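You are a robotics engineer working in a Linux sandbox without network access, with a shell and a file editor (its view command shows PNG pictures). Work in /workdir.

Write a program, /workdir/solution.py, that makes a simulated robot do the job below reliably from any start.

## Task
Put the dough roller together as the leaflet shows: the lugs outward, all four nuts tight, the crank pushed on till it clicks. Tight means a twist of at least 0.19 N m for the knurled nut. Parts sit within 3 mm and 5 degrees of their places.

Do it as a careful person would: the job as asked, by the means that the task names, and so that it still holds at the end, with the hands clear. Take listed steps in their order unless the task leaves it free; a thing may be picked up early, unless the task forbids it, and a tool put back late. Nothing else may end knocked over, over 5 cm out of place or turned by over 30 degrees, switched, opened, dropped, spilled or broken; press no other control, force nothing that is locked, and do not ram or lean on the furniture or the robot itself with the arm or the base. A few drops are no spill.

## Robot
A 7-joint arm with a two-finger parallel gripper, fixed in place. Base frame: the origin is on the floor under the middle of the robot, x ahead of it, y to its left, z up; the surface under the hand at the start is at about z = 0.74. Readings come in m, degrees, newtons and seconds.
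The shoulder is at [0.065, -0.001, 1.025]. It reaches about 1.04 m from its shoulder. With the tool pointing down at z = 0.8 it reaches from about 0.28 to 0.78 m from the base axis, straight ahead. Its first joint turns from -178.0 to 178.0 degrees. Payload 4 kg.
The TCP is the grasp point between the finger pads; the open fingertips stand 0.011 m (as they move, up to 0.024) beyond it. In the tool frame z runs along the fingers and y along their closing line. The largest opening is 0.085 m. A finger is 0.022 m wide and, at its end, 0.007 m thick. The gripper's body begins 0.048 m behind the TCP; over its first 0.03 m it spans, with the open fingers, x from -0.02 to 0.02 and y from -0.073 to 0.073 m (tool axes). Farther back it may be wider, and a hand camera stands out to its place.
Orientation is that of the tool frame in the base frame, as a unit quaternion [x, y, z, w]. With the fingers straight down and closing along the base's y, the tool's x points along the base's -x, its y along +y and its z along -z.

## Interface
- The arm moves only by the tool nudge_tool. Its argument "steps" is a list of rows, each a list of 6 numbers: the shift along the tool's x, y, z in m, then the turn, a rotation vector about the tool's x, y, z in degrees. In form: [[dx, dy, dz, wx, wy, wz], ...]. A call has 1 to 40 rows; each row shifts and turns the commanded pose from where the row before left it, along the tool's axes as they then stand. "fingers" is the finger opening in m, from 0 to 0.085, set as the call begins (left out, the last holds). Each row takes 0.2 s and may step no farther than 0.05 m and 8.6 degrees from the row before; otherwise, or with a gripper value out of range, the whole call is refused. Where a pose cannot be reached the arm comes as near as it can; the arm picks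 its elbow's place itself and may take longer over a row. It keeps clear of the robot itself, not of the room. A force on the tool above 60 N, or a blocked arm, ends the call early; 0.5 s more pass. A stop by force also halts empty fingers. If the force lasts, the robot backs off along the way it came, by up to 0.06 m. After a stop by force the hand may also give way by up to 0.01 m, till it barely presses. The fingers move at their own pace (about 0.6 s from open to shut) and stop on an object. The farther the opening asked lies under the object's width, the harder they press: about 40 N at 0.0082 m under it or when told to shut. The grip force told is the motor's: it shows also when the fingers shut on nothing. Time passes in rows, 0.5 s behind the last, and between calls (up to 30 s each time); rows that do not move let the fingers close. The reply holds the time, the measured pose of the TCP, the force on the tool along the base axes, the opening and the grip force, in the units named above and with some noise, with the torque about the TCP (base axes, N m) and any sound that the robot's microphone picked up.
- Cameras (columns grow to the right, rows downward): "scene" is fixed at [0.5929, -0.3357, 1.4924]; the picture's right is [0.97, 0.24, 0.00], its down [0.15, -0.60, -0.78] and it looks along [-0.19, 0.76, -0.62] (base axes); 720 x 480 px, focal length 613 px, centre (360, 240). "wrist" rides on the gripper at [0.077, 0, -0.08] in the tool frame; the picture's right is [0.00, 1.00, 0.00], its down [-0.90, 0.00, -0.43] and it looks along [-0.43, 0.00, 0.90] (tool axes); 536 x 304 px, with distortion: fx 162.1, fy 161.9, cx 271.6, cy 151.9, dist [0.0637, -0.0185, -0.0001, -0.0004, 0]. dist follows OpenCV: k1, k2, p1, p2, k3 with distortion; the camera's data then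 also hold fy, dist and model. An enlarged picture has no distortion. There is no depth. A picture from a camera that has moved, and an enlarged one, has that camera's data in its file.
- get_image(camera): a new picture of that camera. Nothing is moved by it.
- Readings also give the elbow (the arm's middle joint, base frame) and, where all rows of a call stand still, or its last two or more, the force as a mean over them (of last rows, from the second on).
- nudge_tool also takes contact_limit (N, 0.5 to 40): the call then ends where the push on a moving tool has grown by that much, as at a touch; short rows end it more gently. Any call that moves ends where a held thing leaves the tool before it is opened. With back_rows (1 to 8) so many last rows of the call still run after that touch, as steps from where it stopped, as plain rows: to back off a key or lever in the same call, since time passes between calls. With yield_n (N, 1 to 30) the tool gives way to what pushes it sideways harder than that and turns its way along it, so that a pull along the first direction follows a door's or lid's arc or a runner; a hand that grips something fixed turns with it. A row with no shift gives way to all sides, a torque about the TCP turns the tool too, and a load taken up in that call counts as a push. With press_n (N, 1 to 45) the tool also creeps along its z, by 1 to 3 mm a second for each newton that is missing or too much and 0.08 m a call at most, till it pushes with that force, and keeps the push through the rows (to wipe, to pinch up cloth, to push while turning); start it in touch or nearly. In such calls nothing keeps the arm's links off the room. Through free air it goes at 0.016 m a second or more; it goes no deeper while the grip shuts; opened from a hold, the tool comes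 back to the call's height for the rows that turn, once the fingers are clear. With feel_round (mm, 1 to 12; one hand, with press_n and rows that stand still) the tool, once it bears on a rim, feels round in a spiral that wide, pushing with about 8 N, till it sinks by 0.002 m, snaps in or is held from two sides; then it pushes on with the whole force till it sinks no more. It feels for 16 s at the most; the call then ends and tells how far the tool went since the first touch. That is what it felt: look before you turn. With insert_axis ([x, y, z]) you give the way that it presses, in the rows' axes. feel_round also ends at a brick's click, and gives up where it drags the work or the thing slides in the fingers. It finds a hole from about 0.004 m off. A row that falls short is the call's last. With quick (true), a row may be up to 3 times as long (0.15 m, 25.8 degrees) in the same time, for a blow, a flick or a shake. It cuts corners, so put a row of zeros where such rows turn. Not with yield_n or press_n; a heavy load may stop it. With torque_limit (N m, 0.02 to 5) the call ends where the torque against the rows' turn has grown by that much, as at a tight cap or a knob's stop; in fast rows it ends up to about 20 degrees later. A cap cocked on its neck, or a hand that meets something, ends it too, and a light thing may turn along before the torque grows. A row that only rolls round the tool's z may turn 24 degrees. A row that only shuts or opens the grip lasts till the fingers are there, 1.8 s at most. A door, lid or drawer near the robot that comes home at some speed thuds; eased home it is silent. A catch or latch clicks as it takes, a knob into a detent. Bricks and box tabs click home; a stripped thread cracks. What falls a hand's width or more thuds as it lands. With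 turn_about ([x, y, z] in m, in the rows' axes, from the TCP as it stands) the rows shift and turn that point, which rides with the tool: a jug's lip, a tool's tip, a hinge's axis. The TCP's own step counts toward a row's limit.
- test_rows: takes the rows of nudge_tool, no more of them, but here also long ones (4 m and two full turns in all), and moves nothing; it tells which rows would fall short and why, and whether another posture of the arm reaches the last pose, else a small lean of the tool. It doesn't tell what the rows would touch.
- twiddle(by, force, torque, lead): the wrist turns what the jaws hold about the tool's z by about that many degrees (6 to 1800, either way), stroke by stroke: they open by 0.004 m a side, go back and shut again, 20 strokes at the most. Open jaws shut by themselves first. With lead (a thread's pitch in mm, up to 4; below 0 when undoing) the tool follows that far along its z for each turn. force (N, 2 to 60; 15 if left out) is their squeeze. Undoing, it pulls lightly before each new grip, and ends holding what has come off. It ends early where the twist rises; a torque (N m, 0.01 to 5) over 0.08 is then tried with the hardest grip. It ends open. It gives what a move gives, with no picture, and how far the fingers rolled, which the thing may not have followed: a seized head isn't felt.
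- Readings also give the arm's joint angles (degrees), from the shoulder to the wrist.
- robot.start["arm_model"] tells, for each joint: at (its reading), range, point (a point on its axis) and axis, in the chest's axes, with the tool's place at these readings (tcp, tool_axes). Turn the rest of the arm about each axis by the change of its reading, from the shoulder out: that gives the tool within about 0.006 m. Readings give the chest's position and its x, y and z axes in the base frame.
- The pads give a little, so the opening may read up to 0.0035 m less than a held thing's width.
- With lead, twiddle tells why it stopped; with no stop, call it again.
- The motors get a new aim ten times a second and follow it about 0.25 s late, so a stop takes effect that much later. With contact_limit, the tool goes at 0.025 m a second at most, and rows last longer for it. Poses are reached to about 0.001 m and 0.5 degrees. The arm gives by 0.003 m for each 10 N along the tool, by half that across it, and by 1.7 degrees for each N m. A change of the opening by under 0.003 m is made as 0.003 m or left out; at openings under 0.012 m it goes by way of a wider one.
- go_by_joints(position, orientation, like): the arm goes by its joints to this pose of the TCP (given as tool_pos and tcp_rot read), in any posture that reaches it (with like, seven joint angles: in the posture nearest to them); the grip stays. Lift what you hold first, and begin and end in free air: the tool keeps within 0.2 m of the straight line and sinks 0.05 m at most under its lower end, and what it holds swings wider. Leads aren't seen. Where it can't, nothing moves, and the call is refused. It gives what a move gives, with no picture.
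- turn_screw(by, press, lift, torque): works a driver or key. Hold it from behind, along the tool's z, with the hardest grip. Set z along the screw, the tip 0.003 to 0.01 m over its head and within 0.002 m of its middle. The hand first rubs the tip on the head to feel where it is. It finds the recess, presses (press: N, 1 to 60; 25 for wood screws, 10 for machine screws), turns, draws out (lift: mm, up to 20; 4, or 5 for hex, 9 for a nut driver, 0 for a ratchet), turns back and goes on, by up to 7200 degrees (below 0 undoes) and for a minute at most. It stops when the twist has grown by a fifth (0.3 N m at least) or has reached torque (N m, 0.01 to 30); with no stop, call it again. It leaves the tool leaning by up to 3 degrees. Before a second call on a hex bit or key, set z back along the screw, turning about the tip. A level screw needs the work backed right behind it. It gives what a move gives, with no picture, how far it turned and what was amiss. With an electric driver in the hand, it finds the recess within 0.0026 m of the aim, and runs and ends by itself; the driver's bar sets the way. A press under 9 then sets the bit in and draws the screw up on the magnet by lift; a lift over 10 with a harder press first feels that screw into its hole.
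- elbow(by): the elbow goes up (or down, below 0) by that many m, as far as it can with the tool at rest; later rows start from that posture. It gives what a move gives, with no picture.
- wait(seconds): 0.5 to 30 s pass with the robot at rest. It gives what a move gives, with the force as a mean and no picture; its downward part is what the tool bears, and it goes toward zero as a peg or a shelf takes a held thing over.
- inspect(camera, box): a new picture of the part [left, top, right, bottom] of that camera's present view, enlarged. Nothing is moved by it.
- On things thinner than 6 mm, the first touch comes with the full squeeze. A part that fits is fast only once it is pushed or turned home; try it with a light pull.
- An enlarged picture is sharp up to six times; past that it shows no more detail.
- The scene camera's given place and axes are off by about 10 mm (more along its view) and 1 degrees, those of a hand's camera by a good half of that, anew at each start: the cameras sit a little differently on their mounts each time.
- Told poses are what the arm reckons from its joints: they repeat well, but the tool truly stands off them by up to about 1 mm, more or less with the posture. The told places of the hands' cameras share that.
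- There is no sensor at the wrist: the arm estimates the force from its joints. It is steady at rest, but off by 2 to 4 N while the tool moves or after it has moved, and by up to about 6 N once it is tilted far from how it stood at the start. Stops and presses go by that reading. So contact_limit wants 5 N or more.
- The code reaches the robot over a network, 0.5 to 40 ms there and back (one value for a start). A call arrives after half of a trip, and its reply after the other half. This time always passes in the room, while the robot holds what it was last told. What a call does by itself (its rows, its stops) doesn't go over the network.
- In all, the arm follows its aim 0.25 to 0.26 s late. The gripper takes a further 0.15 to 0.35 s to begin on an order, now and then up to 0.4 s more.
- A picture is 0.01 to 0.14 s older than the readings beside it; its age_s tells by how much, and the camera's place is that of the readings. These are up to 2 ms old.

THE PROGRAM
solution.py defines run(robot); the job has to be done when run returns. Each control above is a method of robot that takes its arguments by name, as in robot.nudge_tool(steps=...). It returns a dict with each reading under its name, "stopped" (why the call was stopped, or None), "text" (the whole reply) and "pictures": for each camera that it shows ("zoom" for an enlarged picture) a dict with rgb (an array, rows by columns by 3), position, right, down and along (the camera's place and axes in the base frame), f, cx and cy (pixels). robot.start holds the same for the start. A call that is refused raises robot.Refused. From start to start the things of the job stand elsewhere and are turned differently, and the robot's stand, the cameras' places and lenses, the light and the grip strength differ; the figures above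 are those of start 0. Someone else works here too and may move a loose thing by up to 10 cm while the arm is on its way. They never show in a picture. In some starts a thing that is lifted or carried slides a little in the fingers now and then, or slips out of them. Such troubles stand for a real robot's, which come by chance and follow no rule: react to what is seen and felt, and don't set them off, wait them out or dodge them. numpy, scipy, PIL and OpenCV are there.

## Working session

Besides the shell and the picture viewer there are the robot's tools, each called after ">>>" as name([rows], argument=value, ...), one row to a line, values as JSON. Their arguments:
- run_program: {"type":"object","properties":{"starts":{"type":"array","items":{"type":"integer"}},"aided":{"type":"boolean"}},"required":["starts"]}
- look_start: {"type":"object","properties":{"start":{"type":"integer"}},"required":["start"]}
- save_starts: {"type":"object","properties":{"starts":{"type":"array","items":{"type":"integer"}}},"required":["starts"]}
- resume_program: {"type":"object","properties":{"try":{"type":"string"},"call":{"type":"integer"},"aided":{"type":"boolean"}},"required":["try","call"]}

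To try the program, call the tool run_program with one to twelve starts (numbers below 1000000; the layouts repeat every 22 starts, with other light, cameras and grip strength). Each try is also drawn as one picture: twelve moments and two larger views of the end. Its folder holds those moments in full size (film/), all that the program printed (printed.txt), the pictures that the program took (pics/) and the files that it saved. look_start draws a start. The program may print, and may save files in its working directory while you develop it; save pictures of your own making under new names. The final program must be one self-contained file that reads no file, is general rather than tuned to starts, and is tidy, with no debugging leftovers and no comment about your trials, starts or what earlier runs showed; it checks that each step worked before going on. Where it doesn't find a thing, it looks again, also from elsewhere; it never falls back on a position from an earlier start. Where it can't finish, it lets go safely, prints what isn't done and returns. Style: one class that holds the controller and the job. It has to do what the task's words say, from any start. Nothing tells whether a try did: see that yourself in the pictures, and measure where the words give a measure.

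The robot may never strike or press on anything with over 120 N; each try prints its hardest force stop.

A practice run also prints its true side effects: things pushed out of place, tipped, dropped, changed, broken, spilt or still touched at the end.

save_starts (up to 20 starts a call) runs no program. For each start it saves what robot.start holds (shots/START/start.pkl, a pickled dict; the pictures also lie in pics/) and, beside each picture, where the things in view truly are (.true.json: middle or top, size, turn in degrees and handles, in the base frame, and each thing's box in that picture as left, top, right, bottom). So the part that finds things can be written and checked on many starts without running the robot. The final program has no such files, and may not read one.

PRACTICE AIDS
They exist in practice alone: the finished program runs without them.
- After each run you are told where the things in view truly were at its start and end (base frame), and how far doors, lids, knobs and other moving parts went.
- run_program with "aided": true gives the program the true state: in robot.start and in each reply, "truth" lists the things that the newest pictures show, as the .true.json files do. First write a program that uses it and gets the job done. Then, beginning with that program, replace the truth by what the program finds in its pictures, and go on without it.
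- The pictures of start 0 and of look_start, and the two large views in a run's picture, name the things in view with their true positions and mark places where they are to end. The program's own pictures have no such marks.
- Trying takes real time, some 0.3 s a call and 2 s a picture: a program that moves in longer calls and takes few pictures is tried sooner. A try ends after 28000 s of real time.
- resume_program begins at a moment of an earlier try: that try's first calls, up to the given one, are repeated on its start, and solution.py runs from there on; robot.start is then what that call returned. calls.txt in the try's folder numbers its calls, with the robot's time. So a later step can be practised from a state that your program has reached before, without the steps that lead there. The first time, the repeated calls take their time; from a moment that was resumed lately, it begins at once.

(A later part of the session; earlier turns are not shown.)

```bash
cd /workdir && grep -h "recognise [23]" runs/029_*/log.txt runs/030_*/log.txt runs/027_*/log.txt | grep -v -- "-> None" | sed 's/\[\[.*\]\] ->/->/' | cut -c1-230
```

```text
[164| 55] recognise 3 ['bush'] [305.0, -132.0, 10.0] -> ('bush', '[306.5, -125.5, -0.2] yaw -111.8 tilt 0.8', 'err [0.9, 0.0, -0.5] yaw -156.8 vs -157.0 tilt 0') 5.7s
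[201| 65] recognise 3 ['bush'] [249.0, -64.0, 10.0] -> ('bush', '[248.5, -57.6, 0.7] yaw -92.5 tilt 1.7', 'err [0.9, -0.8, 0.4] yaw -137.5 vs -138.0 tilt 0') 8.0s
[326| 93] recognise 3 ['spacer'] [206.0, 73.0, 22.0] -> ('spacer', '[184.7, 80.5, 12.7] yaw 71.9 tilt 90.0', 'err [-0.2, -0.5, -0.8] yaw 33.7 vs 163.0 tilt 90') 8.1s
[602|144] recognise 3 ['nut'] [-183.0, -58.0, 10.0] -> ('nut', '[-182.5, -58.9, -0.3] yaw 154.5 tilt 1.2', 'err [0.8, -0.6, -0.7] yaw 109.5 vs 163.0 tilt 0') 1.6s
[758|172] recognise 3 ['crank'] [204.0, 24.0, 10.0] -> ('crank', '[184.1, 10.1, 12.2] yaw -12.4 tilt 0.3', 'err [0.8, -0.9, 0.1] yaw -57.4 vs 33.0 tilt 90') 19.2s
[ 95| 40] recognise 2 ['bush'] [29.0, -170.0, 10.0] -> ('bush', '[33.2, -172.1, 0.2] yaw 147.8 tilt 0.3', 'err [0.6, 0.1, -0.2] yaw 102.8 vs 103.0 tilt 0') 7.3s
[353| 95] recognise 3 ['pressure block'] [32.0, 155.0, 14.0] -> ('pressure block', '[28.1, 154.7, -0.1] yaw 15.7 tilt 0.0', 'err [-0.2, -0.2, -0.5] yaw -29.3 vs -29.0 tilt 0') 11.3s
[402|105] recognise 3 ['pressure block'] [246.0, -72.0, 10.0] -> ('pressure block', '[242.1, -68.6, 0.2] yaw -35.5 tilt 0.4', 'err [0.0, 0.2, -0.2] yaw -80.4 vs -80.0 tilt 0') 8.0s
[443|119] recognise 3 ['pressure block'] [275.0, -74.0, 10.0] -> ('pressure block', '[280.3, -74.3, 20.3] yaw 168.4 tilt 179.5', 'err [-0.3, 0.2, 0.0] yaw 123.4 vs 123.0 tilt 180') 5.7s
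[603|153] recognise 3 ['bridge'] [-304.0, -75.0, 10.0] -> ('bridge', '[-304.7, -74.6, 0.5] yaw -59.3 tilt 2.5', 'err [0.6, 0.0, 0.0] yaw -104.2 vs 76.0 tilt 180') 4.6s
[812|190] recognise 3 ['nut'] [274.0, -124.0, 10.0] -> ('nut', '[274.4, -123.9, -0.2] yaw 46.9 tilt 0.9', 'err [0.4, -0.1, -0.5] yaw 1.9 vs -121.0 tilt 0') 1.5s
[244| 72] recognise 3 ['spacer'] [131.0, 311.0, 22.0] -> ('spacer', '[133.7, 310.7, -0.1] yaw 172.8 tilt 0.3', 'err [0.5, -0.2, -0.3] yaw 82.8 vs 83.0 tilt 0') 7.9s
[243| 78] recognise 3 ['spacer'] [149.0, -178.0, 30.0] -> ('spacer', '[154.6, -179.9, 0.1] yaw 153.7 tilt 0.5', 'err [0.2, 0.0, 0.5] yaw 63.6 vs 63.0 tilt 0') 8.5s
[340| 87] recognise 3 ['pressure block'] [114.0, -101.0, 10.0] -> ('pressure block', '[118.2, -105.5, 19.5] yaw 120.7 tilt 179.6', 'err [-0.2, 0.0, -1.0] yaw 75.6 vs 76.0 tilt 180') 11.3s
[383| 97] recognise 3 ['pressure block'] [297.0, -126.0, 10.0] -> ('pressure block', '[290.9, -126.0, 20.5] yaw 4.6 tilt 179.8', 'err [-0.2, -0.0, -0.1] yaw -40.5 vs -40.0 tilt 180') 7.6s
[419|107] recognise 3 ['pressure block'] [222.0, -192.0, 22.0] -> ('pressure block', '[214.8, -199.9, 17.8] yaw -10.2 tilt 90.0', 'err [-0.7, -0.3, -0.7] yaw -55.3 vs -55.0 tilt 90') 8.2s
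[501|124] recognise 3 ['bridge'] [-194.0, 116.0, 10.0] -> ('bridge', '[-195.5, 116.4, 0.7] yaw 110.3 tilt 1.0', 'err [-0.7, 0.3, -0.2] yaw 65.3 vs -115.0 tilt 0') 7.8s
[797|172] recognise 3 ['crank'] [207.0, 95.0, 14.0] -> ('crank', '[195.8, 73.9, 12.2] yaw 17.1 tilt 0.3', 'err [-0.8, -0.2, -1.1] yaw -28.0 vs 62.0 tilt 90') 17.4s
[404|103] recognise 2 ['bridge'] [9.0, -167.0, 10.0] -> ('bridge', '[7.9, -167.2, 1.0] yaw 99.6 tilt 0.3', 'err [63.9, -19.0, -39.4] yaw 54.5 vs -110.0 tilt 0') 10.8s
[442|111] recognise 2 ['bridge'] [6.0, -167.0, 10.0] -> ('bridge', '[6.3, -167.3, 0.6] yaw -94.0 tilt 1.0', 'err [-1.4, 1.0, -9.7] yaw -139.0 vs 54.0 tilt 176') 9.8s
[546|135] recognise 3 ['nut'] [-6.0, 234.0, 10.0] -> ('nut', '[-6.0, 234.4, 16.6] yaw -21.5 tilt 178.5', 'err [-0.8, 0.5, 0.1] yaw -66.6 vs -22.0 tilt 180') 1.3s
[697|161] recognise 3 ['nut'] [325.0, -124.0, 10.0] -> ('nut', '[325.2, -124.9, 16.9] yaw -19.5 tilt 177.0', 'err [-0.9, 0.7, 0.5] yaw -64.5 vs 4.0 tilt 180') 1.6s
[290| 93] recognise 3 ['spacer'] [254.0, -77.0, 30.0] -> ('spacer', '[251.2, -80.3, 0.9] yaw 50.1 tilt 0.7', 'err [0.7, -1.3, 0.4] yaw -39.9 vs -40.0 tilt 0') 7.8s
[655|162] recognise 3 ['nut'] [230.0, -37.0, 14.0] -> ('nut', '[229.8, -27.0, 13.9] yaw 3.0 tilt 90.2', 'err [0.0, -0.8, 0.4] yaw -87.1 vs -87.0 tilt 90') 1.3s
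[ 91| 40] recognise 3 ['bush'] [494.0, -199.0, 10.0] -> ('bush', '[497.8, -194.6, -0.3] yaw -130.9 tilt 0.5', 'err [0.3, -0.2, -0.1] yaw -175.9 vs -176.0 tilt 0') 6.4s
[150| 54] recognise 3 ['bush'] [234.0, -15.0, 10.0] -> ('bush', '[233.4, -9.5, -0.4] yaw -83.8 tilt 0.1', 'err [0.3, -0.1, -1.0] yaw -173.9 vs -174.0 tilt 0') 5.6s
[552|143] recognise 3 ['nut'] [211.0, 78.0, 18.0] -> ('nut', '[202.3, 79.7, 12.2] yaw 81.3 tilt 89.4', 'err [0.1, -0.0, -1.4] yaw -8.8 vs -9.0 tilt 90') 1.7s
[652|162] recognise 3 ['nut'] [263.0, -78.0, 14.0] -> ('nut', '[255.5, -81.0, 12.3] yaw 111.2 tilt 89.7', 'err [0.4, 0.4, -1.2] yaw 21.1 vs 21.0 tilt 90') 1.8s
[106| 47] recognise 3 ['bush'] [244.0, 25.0, 10.0] -> ('bush', '[238.4, 24.8, 0.5] yaw 24.0 tilt 3.0', 'err [0.8, 0.5, -0.8] yaw -66.1 vs -66.0 tilt 0') 6.2s
[229| 73] recognise 2 ['spacer'] [167.0, -166.0, 26.0] -> ('spacer', '[160.9, -165.5, -0.2] yaw 15.5 tilt 0.1', 'err [-0.2, 1.0, -1.1] yaw -74.5 vs -75.0 tilt 0') 5.8s
[550|137] recognise 3 ['nut'] [68.0, 181.0, 14.0] -> ('nut', '[66.7, 190.9, 14.2] yaw 8.5 tilt 92.1', 'err [1.0, 0.5, -0.4] yaw -81.6 vs -82.0 tilt 90') 1.6s
[225| 69] recognise 3 ['spacer'] [172.0, 256.0, 30.0] -> ('spacer', '[174.9, 258.4, 0.1] yaw -133.7 tilt 0.1', 'err [0.5, 0.1, -0.3] yaw 136.3 vs 136.0 tilt 0') 6.2s
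[616|137] recognise 3 ['nut'] [74.0, 129.0, 14.0] -> ('nut', '[75.6, 129.5, -0.4] yaw -88.7 tilt 5.1', 'err [-0.1, 0.1, -0.8] yaw -178.8 vs 100.0 tilt 0') 2.1s
[647|147] recognise 3 ['nut'] [74.0, 129.0, 14.0] -> ('nut', '[75.4, 129.7, -0.9] yaw 58.1 tilt 5.2', 'err [-0.1, 0.3, -1.3] yaw -32.0 vs 100.0 tilt 0') 2.2s
[678|157] recognise 3 ['nut'] [75.0, 130.0, 10.0] -> ('nut', '[75.4, 129.0, -0.2] yaw 87.8 tilt 4.0', 'err [-0.3, 0.2, -0.6] yaw -2.3 vs 100.0 tilt 0') 2.2s
[710|168] recognise 3 ['nut'] [74.0, 130.0, 10.0] -> ('nut', '[75.3, 129.9, -0.2] yaw -3.4 tilt 4.8', 'err [0.1, 0.3, -0.6] yaw -93.5 vs 100.0 tilt 0') 2.3s
[741|178] recognise 3 ['nut'] [74.0, 130.0, 14.0] -> ('nut', '[75.8, 129.5, 0.0] yaw -87.9 tilt 5.1', 'err [-0.1, -0.0, -0.4] yaw -178.0 vs 100.0 tilt 0') 1.7s
[772|188] recognise 3 ['nut'] [74.0, 130.0, 14.0] -> ('nut', '[75.5, 129.3, -0.4] yaw -90.2 tilt 5.0', 'err [-0.1, 0.2, -0.8] yaw 179.7 vs 100.0 tilt 0') 2.2s
[802|197] recognise 3 ['nut'] [74.0, 130.0, 10.0] -> ('nut', '[75.6, 129.3, -0.2] yaw -88.3 tilt 5.0', 'err [-0.1, 0.2, -0.6] yaw -178.4 vs 100.0 tilt 0') 2.0s
[833|207] recognise 3 ['nut'] [74.0, 130.0, 10.0] -> ('nut', '[75.7, 129.4, -0.1] yaw -159.9 tilt 4.2', 'err [-0.1, -0.1, -0.5] yaw 110.0 vs 100.0 tilt 0') 2.1s
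[864|217] recognise 3 ['nut'] [74.0, 129.0, 10.0] -> ('nut', '[75.3, 129.4, -0.1] yaw -159.1 tilt 3.3', 'err [-0.1, 0.2, -0.5] yaw 110.8 vs 100.0 tilt 0') 2.0s
[895|227] recognise 3 ['nut'] [75.0, 129.0, 14.0] -> ('nut', '[75.5, 129.5, 0.2] yaw -159.2 tilt 3.9', 'err [-0.1, 0.1, -0.2] yaw 110.7 vs 100.0 tilt 0') 1.9s
[927|238] recognise 3 ['nut'] [74.0, 129.0, 10.0] -> ('nut', '[75.6, 129.2, 0.3] yaw 88.4 tilt 3.7', 'err [-0.1, -0.0, -0.1] yaw -1.7 vs 100.0 tilt 0') 2.1s
[958|248] recognise 3 ['nut'] [75.0, 129.0, 14.0] -> ('nut', '[75.9, 129.6, 0.5] yaw -88.2 tilt 5.3', 'err [-0.0, -0.1, 0.1] yaw -178.3 vs 100.0 tilt 0') 2.0s
[989|258] recognise 3 ['nut'] [75.0, 131.0, 14.0] -> ('nut', '[74.9, 129.8, 0.1] yaw 90.5 tilt 2.9', 'err [0.0, 0.3, -0.3] yaw 0.4 vs 100.0 tilt 0') 2.0s
[229| 66] recognise 3 ['spacer'] [221.0, -31.0, 14.0] -> ('spacer', '[206.3, -47.5, 13.1] yaw -177.2 tilt 89.7', 'err [0.4, -1.3, -0.7] yaw 131.8 vs -165.0 tilt 90') 8.2s
[247| 72] recognise 3 ['pressure block'] [136.0, 58.0, 10.0] -> ('pressure block', '[141.6, 52.5, -0.3] yaw 125.0 tilt 0.5', 'err [0.5, -0.5, -1.3] yaw 79.9 vs 80.0 tilt 0') 8.8s
[581|132] recognise 3 ['nut'] [-377.0, -150.0, 10.0] -> ('nut', '[-383.9, -143.0, 12.6] yaw 63.6 tilt 92.0', 'err [0.3, -0.5, -1.6] yaw 18.2 vs 5.0 tilt 90') 1.5s
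[107| 45] recognise 2 ['bush'] [4.0, -198.0, 10.0] -> ('bush', '[8.6, -195.9, 0.7] yaw -165.4 tilt 0.5', 'err [0.5, -0.1, 1.5] yaw 149.6 vs 150.0 tilt 0') 5.3s
[329| 89] recognise 3 ['pressure block'] [161.0, -114.0, 10.0] -> ('pressure block', '[157.4, -109.6, 19.2] yaw -54.0 tilt 179.2', 'err [0.1, -0.6, 0.0] yaw -98.9 vs -99.0 tilt 180') 6.2s
[538|126] recognise 3 ['bridge'] [170.0, -105.0, 10.0] -> ('bridge', '[169.8, -104.5, 0.0] yaw 175.4 tilt 0.1', 'err [-0.3, 0.1, 0.8] yaw 130.4 vs -50.0 tilt 0') 6.1s
[668|153] recognise 3 ['nut'] [-65.0, 152.0, 14.0] -> ('nut', '[-66.0, 152.2, -1.0] yaw 45.4 tilt 2.9', 'err [-1.3, -0.8, -0.5] yaw 0.5 vs 112.0 tilt 0') 1.8s
[764|172] recognise 3 ['nut'] [-66.0, 151.0, 14.0] -> ('nut', '[-66.1, 152.6, -1.0] yaw 45.2 tilt 1.9', 'err [-1.1, -0.5, -0.4] yaw 0.2 vs 112.0 tilt 0') 1.9s
[249| 69] recognise 3 ['spacer'] [119.0, -69.0, 35.0] -> ('spacer', '[132.4, -51.1, 18.2] yaw 149.6 tilt 89.2', 'err [-0.4, 0.6, 0.1] yaw 104.8 vs 105.0 tilt 90') 9.6s
[102| 45] recognise 2 ['bush'] [128.0, -185.0, 10.0] -> ('bush', '[133.4, -187.7, -0.7] yaw 152.8 tilt 0.2', 'err [-0.4, 1.0, -1.6] yaw 62.9 vs 63.0 tilt 0') 4.6s
[257| 80] recognise 3 ['spacer'] [-166.0, -110.0, 18.0] -> ('spacer', '[-165.2, -124.6, 8.1] yaw 98.2 tilt 43.0', 'err [-0.4, 0.8, -1.9] yaw 8.2 vs 8.0 tilt 43') 6.3s
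[425|101] recognise 3 ['bridge'] [-277.0, -177.0, 10.0] -> ('bridge', '[-277.5, -177.1, 0.6] yaw -23.3 tilt 2.6', 'err [0.2, -0.2, -0.2] yaw -68.3 vs -68.0 tilt 0') 5.3s
[571|126] recognise 2 ['nut'] [176.0, -194.0, 10.0] -> ('nut', '[169.0, -193.6, 1.1] yaw -110.6 tilt 22.0', 'err [-1.3, 1.5, -0.0] yaw -155.6 vs 143.0 tilt 180') 1.3s
[675|147] recognise 3 ['nut'] [301.0, -23.0, 10.0] -> ('nut', '[300.7, -22.0, 16.4] yaw -158.9 tilt 177.1', 'err [0.3, -0.6, 0.0] yaw 156.1 vs -92.0 tilt 180') 1.8s
[822|180] recognise 3 ['crank'] [232.0, 41.0, 14.0] -> ('crank', '[212.9, 26.4, 12.4] yaw -6.7 tilt 0.8', 'err [0.4, -0.6, -0.0] yaw -51.7 vs 38.0 tilt 90') 17.4s
[229| 67] recognise 3 ['spacer'] [71.0, 273.0, 31.0] -> ('spacer', '[74.4, 271.7, 0.5] yaw 148.5 tilt 0.2', 'err [0.6, -0.3, 0.1] yaw 103.5 vs 103.0 tilt 0') 6.6s
[453|104] recognise 3 ['bridge'] [-104.0, -93.0, 10.0] -> ('bridge', '[-103.4, -94.7, -0.2] yaw 44.1 tilt 0.7', 'err [-0.3, 0.7, -0.2] yaw -45.9 vs -46.0 tilt 0') 11.5s
[647|140] recognise 3 ['nut'] [75.0, 129.0, 10.0] -> ('nut', '[75.4, 129.4, 0.3] yaw 90.4 tilt 3.1', 'err [-0.5, 0.2, -0.1] yaw 0.3 vs 100.0 tilt 0') 2.3s
[175| 57] recognise 3 ['bush'] [167.0, 12.0, 14.0] -> ('bush', '[163.3, 16.3, 0.1] yaw -47.3 tilt 0.1', 'err [0.6, -0.6, -0.0] yaw -92.9 vs -92.0 tilt 0') 7.7s
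[292| 84] recognise 3 ['spacer'] [486.0, 131.0, 26.0] -> ('spacer', '[480.3, 132.0, 0.1] yaw -25.6 tilt 0.3', 'err [0.5, -0.5, 0.1] yaw -71.2 vs -71.0 tilt 0') 7.4s
[106| 45] recognise 3 ['bush'] [-32.0, -172.0, 10.0] -> ('bush', '[-32.7, -166.7, 0.4] yaw -89.2 tilt 0.4', 'err [0.2, -1.1, 0.2] yaw -179.2 vs -179.0 tilt 0') 7.0s
[167| 59] recognise 3 ['bush'] [170.0, -148.0, 10.0] -> ('bush', '[170.0, -151.6, -0.1] yaw 84.9 tilt 0.0', 'err [-0.1, -0.5, -0.2] yaw -5.2 vs -5.0 tilt 0') 6.9s
[656|145] recognise 3 ['crank'] [-96.0, -123.0, 10.0] -> ('crank', '[-73.1, -114.8, 11.8] yaw 154.2 tilt 0.2', 'err [0.4, -0.2, -0.3] yaw 64.2 vs 154.0 tilt 90') 23.6s
[345| 98] recognise 2 ['pressure block'] [-135.0, -169.0, 10.0] -> ('pressure block', '[-140.0, -170.5, 21.2] yaw 8.3 tilt 179.8', 'err [-0.5, 0.5, 1.3] yaw -126.7 vs -127.0 tilt 180') 5.7s
[510|132] recognise 3 ['bridge'] [-415.0, -150.0, 10.0] -> ('bridge', '[-415.0, -150.8, 1.1] yaw -138.6 tilt 1.2', 'err [-0.8, -0.6, 1.1] yaw 86.5 vs -94.0 tilt 0') 6.2s
[129| 55] recognise 3 ['bush'] [-10.0, -101.0, 10.0] -> ('bush', '[-14.6, -100.8, 0.7] yaw -14.3 tilt 0.4', 'err [0.5, 0.7, 0.4] yaw -104.5 vs -104.0 tilt 0') 8.7s
[165| 65] recognise 3 ['bush'] [17.0, -108.0, 14.0] -> ('bush', '[10.7, -107.5, -0.1] yaw -14.1 tilt 0.5', 'err [0.8, 0.4, -0.5] yaw -104.3 vs -104.0 tilt 0') 8.7s
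```

>>> run_program(starts=[2020,2023,2029,2030,2031,2032,2033,2034,2035,2036,2037,2038], aided=true)

```text
start 2020: the program ran to its end; ended at 2608 s after 926 calls; force stops 0; side effects: none; picture: runs/031_start2020/film.png
truly, at the start (base frame, m): brass bush middle [0.478, 0.2, 0.75], turned -19.0 degrees; brass bush middle [0.558, -0.007, 0.75], turned 6.0 degrees; spacer block middle [0.759, 0.209, 0.763], turned 136.0 degrees; spacer block middle [0.688, -0.011, 0.763], turned -159.0 degrees; pressure block middle [0.583, 0.16, 0.75], turned 36.0 degrees; pressure block middle [0.415, 0.056, 0.75], turned -130.0 degrees; driving roller middle [0.511, 0.587, 0.774], turned -179.0 degrees; idle roller middle [0.601, 0.607, 0.774], turned -179.0 degrees; bearing bridge middle [0.411, 0.472, 0.746], turned -179.0 degrees; bearing bridge middle [0.469, 0.365, 0.746], turned 5.0 degrees; knurled nut middle [0.417, 0.232, 0.748], turned 105.0 degrees; knurled nut middle [0.482, 0.289, 0.748], turned 33.0 degrees; knurled nut middle [0.693, 0.203, 0.748], turned 4.0 degrees; crank middle [0.731, 0.093, 0.752], turned -7.0 degrees
truly, at the end (base frame, m): brass bush middle [0.59, 0.244, 0.82], turned -90.0 degrees; brass bush middle [0.59, 0.456, 0.82], turned 90.0 degrees; spacer block middle [0.59, 0.456, 0.853], turned 90.0 degrees; spacer block middle [0.59, 0.244, 0.853], turned -90.0 degrees; pressure block middle [0.59, 0.244, 0.886], turned -90.0 degrees; pressure block middle [0.59, 0.456, 0.886], turned 90.0 degrees; driving roller middle [0.59, 0.333, 0.829], turned -180.0 degrees; idle roller middle [0.59, 0.351, 0.875], turned -180.0 degrees; bearing bridge middle [0.589, 0.252, 0.902], turned 90.0 degrees; bearing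 bridge middle [0.591, 0.447, 0.902], turned -90.0 degrees; knurled nut middle [0.561, 0.447, 0.916], turned 166.0 degrees; knurled nut middle [0.619, 0.447, 0.916], turned 51.0 degrees; knurled nut middle [0.561, 0.253, 0.916], turned 21.0 degrees; knurled nut middle [0.619, 0.253, 0.916], turned -79.0 degrees; crank middle [0.595, 0.176, 0.797], turned 0.0 degrees
[587|147] nut: the hand did not get where it was to go (stopped in row 5: the arm was blocked; the commanded pose is now the measured one)
[588|147] backing out: the hand did not get where it was to go (stopped in row 4: the arm was blocked; the commanded pose is now the measured one)
[589|147] backing out: the hand did not get where it was to go (stopped in row 4: the arm was blocked; the commanded pose is now the measured one)
[593|148] nut: the nut has left the fingers
[711|184] nut: the hand did not get where it was to go (stopped in row 5: the arm was blocked; the commanded pose is now the measured one)
[712|184] backing out: the hand did not get where it was to go (stopped in row 4: the arm was blocked; the commanded pose is now the measured one)
[713|184] backing out: the hand did not get where it was to go (stopped in row 4: the arm was blocked; the commanded pose is now the measured one)
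[717|185] nut: the nut has left the fingers
[746|195] nut: the hand did not get where it was to go (stopped in row 5: the arm was blocked; the commanded pose is now the measured one)
[747|195] backing out: the hand did not get where it was to go (stopped in row 5: the arm was blocked; the commanded pose is now the measured one)
[748|195] backing out: the hand did not get where it was to go (stopped in row 5: the arm was blocked; the commanded pose is now the measured one)
[752|196] nut: the nut has left the fingers
[925|221] The dough roller is put together.
[926|221] END wall 2820 cpu 347 fitted 15 clock 2607.7

start 2023: the program ran to its end; ended at 2107 s after 709 calls; force stops 0; side effects: none; picture: runs/031_start2023/film.png
truly, at the start (base frame, m): brass bush middle [0.451, 0.091, 0.75], turned 36.0 degrees; brass bush middle [0.646, 0.243, 0.75], turned -179.0 degrees; spacer block middle [0.439, 0.222, 0.763], turned -7.0 degrees; spacer block middle [0.656, 0.147, 0.763], turned 35.0 degrees; pressure block middle [0.837, 0.232, 0.75], turned -57.0 degrees; pressure block middle [0.749, -0.049, 0.75], turned 34.0 degrees; driving roller middle [0.269, 0.561, 0.774], turned -163.0 degrees; idle roller middle [0.35, 0.605, 0.774], turned -163.0 degrees; bearing bridge middle [0.092, 0.504, 0.746], turned 14.0 degrees; bearing bridge middle [0.165, 0.391, 0.746], turned -58.0 degrees; knurled nut middle [0.345, 0.33, 0.748], turned -152.0 degrees; knurled nut middle [0.617, 0.496, 0.748], turned -12.0 degrees; knurled nut middle [0.238, 0.363, 0.748], turned -134.0 degrees; knurled nut middle [0.55, 0.501, 0.748], turned 112.0 degrees; crank middle [0.731, 0.321, 0.752], turned 36.0 degrees
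truly, at the end (base frame, m): brass bush middle [0.563, 0.271, 0.82], turned -45.0 degrees; spacer block middle [0.563, 0.271, 0.853], turned -45.0 degrees; pressure block middle [0.563, 0.271, 0.886], turned -45.0 degrees; pressure block middle [0.413, 0.422, 0.886], turned 135.0 degrees; driving roller middle [0.501, 0.334, 0.829], turned -135.0 degrees; idle roller middle [0.489, 0.346, 0.875], turned -135.0 degrees; bearing bridge middle [0.557, 0.277, 0.902], turned -45.0 degrees; bearing bridge middle [0.42, 0.415, 0.902], turned -45.0 degrees; knurled nut middle [0.44, 0.435, 0.916], turned -145.0 degrees; knurled nut middle [0.577, 0.298, 0.916], turned 131.0 degrees; knurled nut middle [0.399, 0.394, 0.916], turned -88.0 degrees; knurled nut middle [0.536, 0.257, 0.916], turned 10.0 degrees; crank middle [0.616, 0.227, 0.797], turned 45.0 degrees
[134|45] bush: the bush has left the fingers
[304|76] pressure block: the pressure block has left the fingers
[610|132] nut: the nut has left the fingers
[708|152] The dough roller is put together.
[709|152] END wall 2161 cpu 124 fitted 15 clock 2107.4

start 2029: the program ran to its end; ended at 1818 s after 585 calls; force stops 0; side effects: none; picture: runs/031_start2029/film.png
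truly, at the start (base frame, m): brass bush middle [0.416, 0.086, 0.75], turned -177.0 degrees; brass bush middle [0.545, -0.133, 0.75], turned -3.0 degrees; spacer block middle [0.726, -0.255, 0.763], turned 2.0 degrees; spacer block middle [0.482, -0.214, 0.763], turned -155.0 degrees; pressure block middle [0.663, -0.152, 0.75], turned -144.0 degrees; pressure block middle [0.459, 0.006, 0.75], turned 150.0 degrees; driving roller middle [0.584, 0.38, 0.774], turned 158.0 degrees; idle roller middle [0.675, 0.364, 0.774], turned 158.0 degrees; bearing bridge middle [0.598, 0.207, 0.746], turned 66.0 degrees; bearing bridge middle [0.406, 0.45, 0.746], turned -139.0 degrees; knurled nut middle [0.475, 0.399, 0.748], turned -83.0 degrees; knurled nut middle [0.474, -0.074, 0.748], turned -52.0 degrees; knurled nut middle [0.409, 0.327, 0.748], turned -85.0 degrees; knurled nut middle [0.641, -0.25, 0.748], turned 109.0 degrees; crank middle [0.772, -0.087, 0.752], turned -24.0 degrees
truly, at the end (base frame, m): brass bush middle [0.59, -0.056, 0.82], turned -90.0 degrees; spacer block middle [0.59, -0.056, 0.853], turned -90.0 degrees; pressure block middle [0.59, -0.056, 0.886], turned -90.0 degrees; pressure block middle [0.59, 0.156, 0.886], turned 90.0 degrees; driving roller middle [0.59, 0.033, 0.829], turned 180.0 degrees; idle roller middle [0.591, 0.05, 0.875], turned -180.0 degrees; bearing bridge middle [0.591, 0.147, 0.902], turned 90.0 degrees; bearing bridge middle [0.591, -0.048, 0.902], turned 90.0 degrees; knurled nut middle [0.619, -0.047, 0.916], turned -82.0 degrees; knurled nut middle [0.619, 0.147, 0.916], turned 39.0 degrees; knurled nut middle [0.561, 0.147, 0.916], turned -77.0 degrees; knurled nut middle [0.561, -0.047, 0.916], turned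 -173.0 degrees; crank middle [0.597, -0.124, 0.797], turned 0.0 degrees
[584|125] The dough roller is put together.
[585|125] END wall 1835 cpu 92 fitted 15 clock 1818.1

start 2030: the program ran to its end; ended at 2651 s after 974 calls; force stops 0; side effects: none; picture: runs/031_start2030/film.png
truly, at the start (base frame, m): brass bush middle [0.144, -0.35, 0.75], turned 144.0 degrees; brass bush middle [0.103, -0.769, 0.75], turned 15.0 degrees; spacer block middle [0.37, -0.62, 0.763], turned 142.0 degrees; spacer block middle [0.066, -0.632, 0.763], turned -43.0 degrees; pressure block middle [-0.033, -0.488, 0.75], turned -20.0 degrees; pressure block middle [0.081, -0.508, 0.75], turned -155.0 degrees; driving roller middle [0.514, -0.2, 0.774], turned 130.0 degrees; idle roller middle [0.587, -0.256, 0.774], turned 130.0 degrees; bearing bridge middle [0.508, -0.017, 0.746], turned -62.0 degrees; bearing bridge middle [0.503, -0.438, 0.746], turned 129.0 degrees; knurled nut middle [0.464, -0.126, 0.748], turned -147.0 degrees; knurled nut middle [0.317, -0.163, 0.748], turned 86.0 degrees; knurled nut middle [0.141, -0.587, 0.748], turned -179.0 degrees; knurled nut middle [0.334, -0.216, 0.748], turned -128.0 degrees; crank middle [0.349, -0.728, 0.752], turned -38.0 degrees; roller cradle middle [0.557, -0.221, 0.758], turned -140.0 degrees
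truly, at the end (base frame, m): brass bush middle [0.236, -0.528, 0.82], turned -135.0 degrees; spacer block middle [0.237, -0.528, 0.853], turned -135.0 degrees; pressure block middle [0.236, -0.528, 0.886], turned -135.0 degrees; pressure block middle [0.386, -0.378, 0.886], turned 45.0 degrees; driving roller middle [0.299, -0.465, 0.829], turned 135.0 degrees; idle roller middle [0.311, -0.454, 0.875], turned 135.0 degrees; bearing bridge middle [0.242, -0.522, 0.902], turned -135.0 degrees; bearing bridge middle [0.381, -0.384, 0.902], turned -135.0 degrees; knurled nut middle [0.263, -0.542, 0.916], turned -143.0 degrees; knurled nut middle [0.359, -0.363, 0.916], turned 118.0 degrees; knurled nut middle [0.222, -0.501, 0.916], turned -114.0 degrees; knurled nut middle [0.4, -0.404, 0.916], turned -78.0 degrees; crank middle [0.19, -0.578, 0.797], turned -45.0 degrees
[245|78] spacer: the spacer has left the fingers
[348|97] spacer: the spacer has left the fingers
[507|135] pressure block: the pressure block has left the fingers
[655|168] bridge: the bridge has left the fingers
[894|210] crank: the crank has left the fingers
[973|227] The dough roller is put together.
[974|227] END wall 2594 cpu 217 fitted 15 clock 2651.2

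start 2031: the program ran to its end; ended at 2000 s after 655 calls; force stops 0; side effects: none; picture: runs/031_start2031/film.png
truly, at the start (base frame, m): brass bush middle [0.394, -0.589, 0.75], turned -128.0 degrees; brass bush middle [0.349, -0.7, 0.75], turned 14.0 degrees; spacer block middle [0.321, -0.288, 0.763], turned 175.0 degrees; spacer block middle [0.603, -0.366, 0.763], turned 18.0 degrees; pressure block middle [0.701, -0.37, 0.75], turned 131.0 degrees; pressure block middle [0.619, -0.427, 0.75], turned 173.0 degrees; driving roller middle [0.423, 0.074, 0.774], turned 172.0 degrees; idle roller middle [0.515, 0.08, 0.774], turned 172.0 degrees; bearing bridge middle [0.26, -0.222, 0.746], turned -2.0 degrees; bearing bridge middle [0.325, -0.028, 0.746], turned 19.0 degrees; knurled nut middle [0.529, -0.084, 0.748], turned -81.0 degrees; knurled nut middle [0.395, -0.418, 0.748], turned -158.0 degrees; knurled nut middle [0.382, -0.303, 0.748], turned -90.0 degrees; knurled nut middle [0.315, -0.419, 0.748], turned 164.0 degrees; crank middle [0.506, -0.566, 0.752], turned 37.0 degrees
truly, at the end (base frame, m): brass bush middle [0.49, -0.144, 0.82], turned 90.0 degrees; brass bush middle [0.49, -0.356, 0.82], turned -90.0 degrees; spacer block middle [0.49, -0.144, 0.853], turned 90.0 degrees; spacer block middle [0.49, -0.356, 0.853], turned -90.0 degrees; pressure block middle [0.49, -0.356, 0.886], turned -90.0 degrees; pressure block middle [0.49, -0.144, 0.886], turned 90.0 degrees; driving roller middle [0.49, -0.268, 0.829], turned -180.0 degrees; idle roller middle [0.49, -0.251, 0.875], turned -180.0 degrees; bearing bridge middle [0.49, -0.347, 0.902], turned 90.0 degrees; bearing bridge middle [0.49, -0.152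, 0.902], turned -90.0 degrees; knurled nut middle [0.519, -0.347, 0.916], turned -81.0 degrees; knurled nut middle [0.461, -0.153, 0.916], turned -81.0 degrees; knurled nut middle [0.519, -0.153, 0.916], turned 80.0 degrees; knurled nut middle [0.461, -0.347, 0.916], turned -117.0 degrees; crank middle [0.496, -0.425, 0.797], turned 0.0 degrees
[654|138] The dough roller is put together.
[655|138] END wall 2090 cpu 103 fitted 15 clock 2000.4

start 2032: the program ran to its end; ended at 2010 s after 643 calls; force stops 0; side effects: none; picture: runs/031_start2032/film.png
truly, at the start (base frame, m): brass bush middle [0.633, 0.058, 0.75], turned 110.0 degrees; brass bush middle [0.36, 0.166, 0.75], turned 122.0 degrees; spacer block middle [0.496, 0.113, 0.763], turned -16.0 degrees; spacer block middle [0.568, -0.006, 0.763], turned 67.0 degrees; pressure block middle [0.557, 0.19, 0.75], turned -55.0 degrees; driving roller middle [0.273, 0.569, 0.774], turned -132.0 degrees; idle roller middle [0.319, 0.648, 0.774], turned -132.0 degrees; bearing bridge middle [0.178, 0.47, 0.746], turned -74.0 degrees; bearing bridge middle [0.241, 0.271, 0.746], turned 47.0 degrees; knurled nut middle [0.538, 0.412, 0.748], turned -121.0 degrees; knurled nut middle [0.587, 0.234, 0.748], turned -39.0 degrees; knurled nut middle [0.51, 0.486, 0.748], turned 109.0 degrees; knurled nut middle [0.502, 0.017, 0.748], turned 138.0 degrees; crank middle [0.757, 0.165, 0.752], turned 12.0 degrees
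truly, at the end (base frame, m): brass bush middle [0.528, 0.236, 0.82], turned -45.0 degrees; brass bush middle [0.378, 0.386, 0.82], turned 135.0 degrees; spacer block middle [0.378, 0.386, 0.853], turned 135.0 degrees; spacer block middle [0.528, 0.236, 0.853], turned -45.0 degrees; pressure block middle [0.378, 0.386, 0.886], turned 135.0 degrees; pressure block middle [0.528, 0.236, 0.886], turned -45.0 degrees; driving roller middle [0.466, 0.299, 0.829], turned -135.0 degrees; idle roller middle [0.453, 0.311, 0.875], turned -135.0 degrees; bearing bridge middle [0.522, 0.243, 0.902], turned -45.0 degrees; bearing bridge middle [0.384, 0.38, 0.902], turned 135.0 degrees; knurled nut middle [0.542, 0.263, 0.916], turned -89.0 degrees; knurled nut middle [0.501, 0.222, 0.916], turned 25.0 degrees; knurled nut middle [0.364, 0.359, 0.916], turned 20.0 degrees; knurled nut middle [0.405, 0.4, 0.916], turned -110.0 degrees; crank middle [0.58, 0.191, 0.797], turned 45.0 degrees
[642|147] The dough roller is put together.
[643|147] END wall 2046 cpu 133 fitted 15 clock 2010.0

start 2033: the program ran to its end; ended at 2132 s after 726 calls; force stops 0; side effects: none; picture: runs/031_start2033/film.png
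truly, at the start (base frame, m): brass bush middle [0.33, 0.316, 0.75], turned -89.0 degrees; brass bush middle [0.663, -0.033, 0.75], turned 20.0 degrees; spacer block middle [0.446, 0.006, 0.763], turned -166.0 degrees; spacer block middle [0.76, 0.237, 0.763], turned 79.0 degrees; pressure block middle [0.314, 0.181, 0.75], turned -129.0 degrees; pressure block middle [0.475, 0.125, 0.75], turned 48.0 degrees; driving roller middle [0.406, 0.613, 0.774], turned -177.0 degrees; idle roller middle [0.495, 0.636, 0.774], turned -177.0 degrees; bearing bridge middle [0.304, 0.785, 0.746], turned 154.0 degrees; bearing bridge middle [0.31, 0.565, 0.746], turned -64.0 degrees; knurled nut middle [0.352, 0.117, 0.748], turned 71.0 degrees; knurled nut middle [0.673, 0.293, 0.748], turned -176.0 degrees; knurled nut middle [0.639, 0.173, 0.748], turned -116.0 degrees; knurled nut middle [0.374, 0.44, 0.748], turned -122.0 degrees; crank middle [0.573, 0.017, 0.752], turned 1.0 degrees
truly, at the end (base frame, m): brass bush middle [0.44, 0.194, 0.82], turned -90.0 degrees; spacer block middle [0.44, 0.194, 0.853], turned -90.0 degrees; pressure block middle [0.44, 0.406, 0.886], turned 90.0 degrees; pressure block middle [0.44, 0.194, 0.886], turned -90.0 degrees; driving roller middle [0.441, 0.282, 0.829], turned 180.0 degrees; idle roller middle [0.44, 0.3, 0.875], turned 180.0 degrees; bearing bridge middle [0.44, 0.203, 0.902], turned 90.0 degrees; bearing bridge middle [0.44, 0.398, 0.902], turned -90.0 degrees; knurled nut middle [0.411, 0.397, 0.916], turned 162.0 degrees; knurled nut middle [0.469, 0.397, 0.916], turned -111.0 degrees; knurled nut middle [0.411, 0.203, 0.916], turned -36.0 degrees; knurled nut middle [0.469, 0.203, 0.916], turned -77.0 degrees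; crank middle [0.445, 0.125, 0.797], turned 0.0 degrees
[301|82] idle roller: the idle roller did not go in
[496|118] nut: the nut could not be turned (it turns too hard, or the strokes slip, at about 0.24 N m)
[635|141] nut: the nut has left the fingers
[725|162] The dough roller is put together.
[726|162] END wall 2200 cpu 135 fitted 15 clock 2132.3

start 2034: the program ran to its end; ended at 853 s after 523 calls; force stops 0; side effects: roller keeper0 on the floor; picture: runs/031_start2034/film.png
truly, at the start (base frame, m): brass bush middle [0.458, -0.601, 0.75], turned 147.0 degrees; brass bush middle [0.253, -0.62, 0.75], turned -77.0 degrees; spacer block middle [0.331, -0.401, 0.763], turned -167.0 degrees; spacer block middle [0.334, -0.509, 0.763], turned 58.0 degrees; pressure block middle [0.564, -0.552, 0.75], turned 160.0 degrees; pressure block middle [0.258, -0.464, 0.75], turned 87.0 degrees; driving roller middle [0.399, -0.092, 0.774], turned 178.0 degrees; idle roller middle [0.489, -0.076, 0.774], turned 178.0 degrees; bearing bridge middle [0.256, -0.039, 0.746], turned -111.0 degrees; bearing bridge middle [0.265, -0.322, 0.746], turned 80.0 degrees; knurled nut middle [0.297, 0.071, 0.748], turned 1.0 degrees; knurled nut middle [0.532, -0.245, 0.748], turned 30.0 degrees; knurled nut middle [0.323, -0.593, 0.748], turned 167.0 degrees; crank middle [0.499, -0.71, 0.752], turned 8.0 degrees
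truly, at the end (base frame, m): brass bush middle [0.44, -0.506, 0.82], turned -90.0 degrees; spacer block middle [0.44, -0.506, 0.853], turned -90.0 degrees; pressure block middle [0.537, -0.47, 0.01], turned -130.0 degrees; pressure block middle [0.44, -0.294, 0.886], turned 90.0 degrees; driving roller middle [0.441, -0.42, 0.829], turned 0.0 degrees; idle roller middle [0.44, -0.401, 0.875], turned -180.0 degrees; bearing bridge middle [0.256, -0.039, 0.746], turned -111.0 degrees; bearing bridge middle [0.265, -0.322, 0.746], turned 80.0 degrees; knurled nut middle [0.297, 0.071, 0.748], turned 1.0 degrees; knurled nut middle [0.323, -0.593, 0.748], turned 167.0 degrees; crank middle [0.499, -0.71, 0.752], turned 8.0 degrees
[102|48] bush: the hand did not get where it was to go (stopped in row 4: the force on the tool changed by as much as was asked; the commanded pose now lies on the row's
[152|60] bush: the bush has left the fingers
[374|106] pressure block: the pressure block has left the fingers
[411|116] pressure block: the pressure block has left the fingers
[522|143] Not finished: no pressure block was found that could be taken. Still to fit: 1 x pressure block, 2 x bridge, 4 x nut, 1 x crank
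[523|143] END wall 822 cpu 102 fitted 7 clock 853.4

start 2035: the program ran to its end; ended at 2036 s after 629 calls; force stops 0; side effects: none; picture: runs/031_start2035/film.png
truly, at the start (base frame, m): brass bush middle [0.644, 0.016, 0.75], turned 162.0 degrees; brass bush middle [0.404, 0.219, 0.75], turned -79.0 degrees; spacer block middle [0.594, 0.143, 0.763], turned -25.0 degrees; spacer block middle [0.624, 0.264, 0.763], turned 70.0 degrees; pressure block middle [0.886, 0.343, 0.75], turned 96.0 degrees; pressure block middle [0.516, 0.207, 0.75], turned 116.0 degrees; driving roller middle [0.198, 0.572, 0.774], turned -135.0 degrees; idle roller middle [0.248, 0.649, 0.774], turned -135.0 degrees; bearing bridge middle [0.105, 0.518, 0.746], turned -152.0 degrees; bearing bridge middle [0.401, 0.601, 0.746], turned -107.0 degrees; knurled nut middle [0.494, 0.543, 0.748], turned -36.0 degrees; knurled nut middle [0.058, 0.471, 0.748], turned -152.0 degrees; knurled nut middle [0.493, 0.143, 0.748], turned 20.0 degrees; knurled nut middle [0.599, 0.329, 0.748], turned -116.0 degrees; crank middle [0.73, 0.323, 0.752], turned 67.0 degrees
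truly, at the end (base frame, m): brass bush middle [0.528, 0.306, 0.82], turned -45.0 degrees; brass bush middle [0.377, 0.457, 0.82], turned 135.0 degrees; spacer block middle [0.528, 0.306, 0.853], turned -45.0 degrees; spacer block middle [0.377, 0.457, 0.853], turned 135.0 degrees; pressure block middle [0.528, 0.307, 0.886], turned -45.0 degrees; pressure block middle [0.377, 0.457, 0.886], turned 135.0 degrees; driving roller middle [0.465, 0.37, 0.829], turned -135.0 degrees; idle roller middle [0.452, 0.382, 0.875], turned 45.0 degrees; bearing bridge middle [0.522, 0.312, 0.902], turned 135.0 degrees; bearing bridge middle [0.384, 0.45, 0.902], turned -45.0 degrees; knurled nut middle [0.542, 0.334, 0.916], turned 13.0 degrees; knurled nut middle [0.364, 0.43, 0.916], turned -137.0 degrees; knurled nut middle [0.405, 0.471, 0.916], turned 115.0 degrees; knurled nut middle [0.501, 0.293, 0.916], turned -23.0 degrees; crank middle [0.577, 0.259, 0.796], turned 45.0 degrees
[250|68] idle roller: the idle roller did not go in
[628|130] The dough roller is put together.
[629|130] END wall 2145 cpu 102 fitted 15 clock 2035.7

start 2036: the program ran to its end; ended at 1984 s after 620 calls; force stops 0; side effects: none; picture: runs/031_start2036/film.png
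truly, at the start (base frame, m): brass bush middle [0.656, -0.064, 0.75], turned 2.0 degrees; brass bush middle [0.564, 0.186, 0.75], turned -161.0 degrees; spacer block middle [0.693, 0.221, 0.763], turned 7.0 degrees; spacer block middle [0.623, 0.413, 0.763], turned -22.0 degrees; pressure block middle [0.587, 0.271, 0.75], turned -164.0 degrees; pressure block middle [0.656, 0.099, 0.75], turned -103.0 degrees; driving roller middle [0.154, 0.562, 0.774], turned -141.0 degrees; idle roller middle [0.212, 0.634, 0.774], turned -141.0 degrees; bearing bridge middle [0.24, 0.241, 0.746], turned -110.0 degrees; bearing bridge middle [0.297, 0.301, 0.746], turned -151.0 degrees; knurled nut middle [0.43, 0.52, 0.748], turned -58.0 degrees; knurled nut middle [0.351, 0.528, 0.748], turned -115.0 degrees; knurled nut middle [0.579, 0.488, 0.748], turned -63.0 degrees; knurled nut middle [0.495, 0.175, 0.748], turned 44.0 degrees; crank middle [0.734, 0.36, 0.752], turned 27.0 degrees
truly, at the end (base frame, m): brass bush middle [0.492, 0.272, 0.82], turned -45.0 degrees; brass bush middle [0.342, 0.421, 0.82], turned 135.0 degrees; spacer block middle [0.493, 0.271, 0.853], turned -45.0 degrees; spacer block middle [0.342, 0.421, 0.853], turned 135.0 degrees; pressure block middle [0.342, 0.421, 0.886], turned 135.0 degrees; pressure block middle [0.492, 0.271, 0.886], turned -45.0 degrees; driving roller middle [0.43, 0.334, 0.829], turned -135.0 degrees; idle roller middle [0.418, 0.346, 0.875], turned -135.0 degrees; bearing bridge middle [0.486, 0.277, 0.902], turned -45.0 degrees; bearing bridge middle [0.349, 0.416, 0.902], turned 134.0 degrees; knurled nut middle [0.506, 0.298, 0.916], turned 63.0 degrees; knurled nut middle [0.369, 0.435, 0.916], turned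 -63.0 degrees; knurled nut middle [0.328, 0.394, 0.916], turned 0.0 degrees; knurled nut middle [0.465, 0.257, 0.916], turned 119.0 degrees; crank middle [0.544, 0.226, 0.797], turned 45.0 degrees
[619|140] The dough roller is put together.
[620|140] END wall 2084 cpu 114 fitted 15 clock 1984.4

start 2037: the program ran to its end; ended at 1972 s after 639 calls; force stops 0; side effects: none; picture: runs/031_start2037/film.png
truly, at the start (base frame, m): brass bush middle [0.411, 0.009, 0.75], turned -165.0 degrees; brass bush middle [0.595, -0.231, 0.75], turned -89.0 degrees; spacer block middle [0.752, 0.15, 0.763], turned 56.0 degrees; spacer block middle [0.734, -0.083, 0.763], turned -152.0 degrees; pressure block middle [0.772, 0.014, 0.75], turned -29.0 degrees; pressure block middle [0.841, -0.239, 0.75], turned 89.0 degrees; driving roller middle [0.495, 0.274, 0.774], turned -166.0 degrees; idle roller middle [0.578, 0.314, 0.774], turned -166.0 degrees; bearing bridge middle [0.374, 0.242, 0.746], turned 31.0 degrees; bearing bridge middle [0.722, 0.342, 0.746], turned -26.0 degrees; knurled nut middle [0.419, 0.464, 0.748], turned 145.0 degrees; knurled nut middle [0.364, 0.445, 0.748], turned -175.0 degrees; knurled nut middle [0.413, -0.298, 0.748], turned -84.0 degrees; knurled nut middle [0.621, -0.117, 0.748], turned -15.0 degrees; crank middle [0.718, -0.207, 0.752], turned 32.0 degrees; roller cradle middle [0.533, 0.303, 0.758], turned -76.0 degrees
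truly, at the end (base frame, m): brass bush middle [0.59, -0.056, 0.82], turned -90.0 degrees; spacer block middle [0.59, -0.056, 0.853], turned -90.0 degrees; pressure block middle [0.59, 0.156, 0.886], turned 90.0 degrees; pressure block middle [0.59, -0.056, 0.886], turned -90.0 degrees; driving roller middle [0.59, 0.032, 0.829], turned -180.0 degrees; idle roller middle [0.59, 0.05, 0.875], turned -180.0 degrees; bearing bridge middle [0.59, 0.148, 0.902], turned -90.0 degrees; bearing bridge middle [0.59, -0.047, 0.902], turned -90.0 degrees; knurled nut middle [0.619, 0.147, 0.916], turned 165.0 degrees; knurled nut middle [0.561, 0.147, 0.916], turned -178.0 degrees; knurled nut middle [0.561, -0.047, 0.916], turned 11.0 degrees; knurled nut middle [0.619, -0.047, 0.916], turned 31.0 degrees; crank middle [0.596, -0.125, 0.797], turned 0.0 degrees
[638|135] The dough roller is put together.
[639|135] END wall 2002 cpu 120 fitted 15 clock 1972.0

start 2038: the program ran to its end; ended at 2005 s after 666 calls; force stops 0; side effects: none; picture: runs/031_start2038/film.png
truly, at the start (base frame, m): brass bush middle [0.695, -0.124, 0.75], turned -178.0 degrees; brass bush middle [0.713, 0.173, 0.75], turned 87.0 degrees; spacer block middle [0.674, 0.237, 0.763], turned 160.0 degrees; spacer block middle [0.626, -0.024, 0.763], turned 173.0 degrees; pressure block middle [0.639, 0.074, 0.75], turned -170.0 degrees; pressure block middle [0.6, 0.135, 0.75], turned -69.0 degrees; driving roller middle [0.283, 0.555, 0.774], turned -139.0 degrees; idle roller middle [0.338, 0.629, 0.774], turned -139.0 degrees; bearing bridge middle [0.086, 0.586, 0.746], turned 42.0 degrees; bearing bridge middle [0.265, 0.344, 0.746], turned -8.0 degrees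; knurled nut middle [0.461, 0.2, 0.748], turned 130.0 degrees; knurled nut middle [0.373, 0.183, 0.748], turned -89.0 degrees; knurled nut middle [0.484, 0.485, 0.748], turned 32.0 degrees; knurled nut middle [0.36, 0.391, 0.748], turned 47.0 degrees; crank middle [0.815, 0.337, 0.752], turned 48.0 degrees; roller cradle middle [0.304, 0.599, 0.758], turned -49.0 degrees
truly, at the end (base frame, m): brass bush middle [0.598, 0.236, 0.82], turned -45.0 degrees; spacer block middle [0.598, 0.236, 0.853], turned -46.0 degrees; pressure block middle [0.598, 0.236, 0.886], turned -45.0 degrees; driving roller middle [0.536, 0.299, 0.829], turned -135.0 degrees; idle roller middle [0.523, 0.311, 0.875], turned -135.0 degrees; bearing bridge middle [0.593, 0.243, 0.902], turned -45.0 degrees; bearing bridge middle [0.455, 0.38, 0.902], turned -46.0 degrees; knurled nut middle [0.571, 0.222, 0.916], turned -137.0 degrees; knurled nut middle [0.612, 0.263, 0.916], turned -42.0 degrees; knurled nut middle [0.475, 0.4, 0.916], turned 35.0 degrees; knurled nut middle [0.434, 0.359, 0.916], turned 107.0 degrees; crank middle [0.65, 0.191, 0.797], turned 45.0 degrees
[665|146] The dough roller is put together.
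[666|146] END wall 2022 cpu 106 fitted 15 clock 2004.8
```

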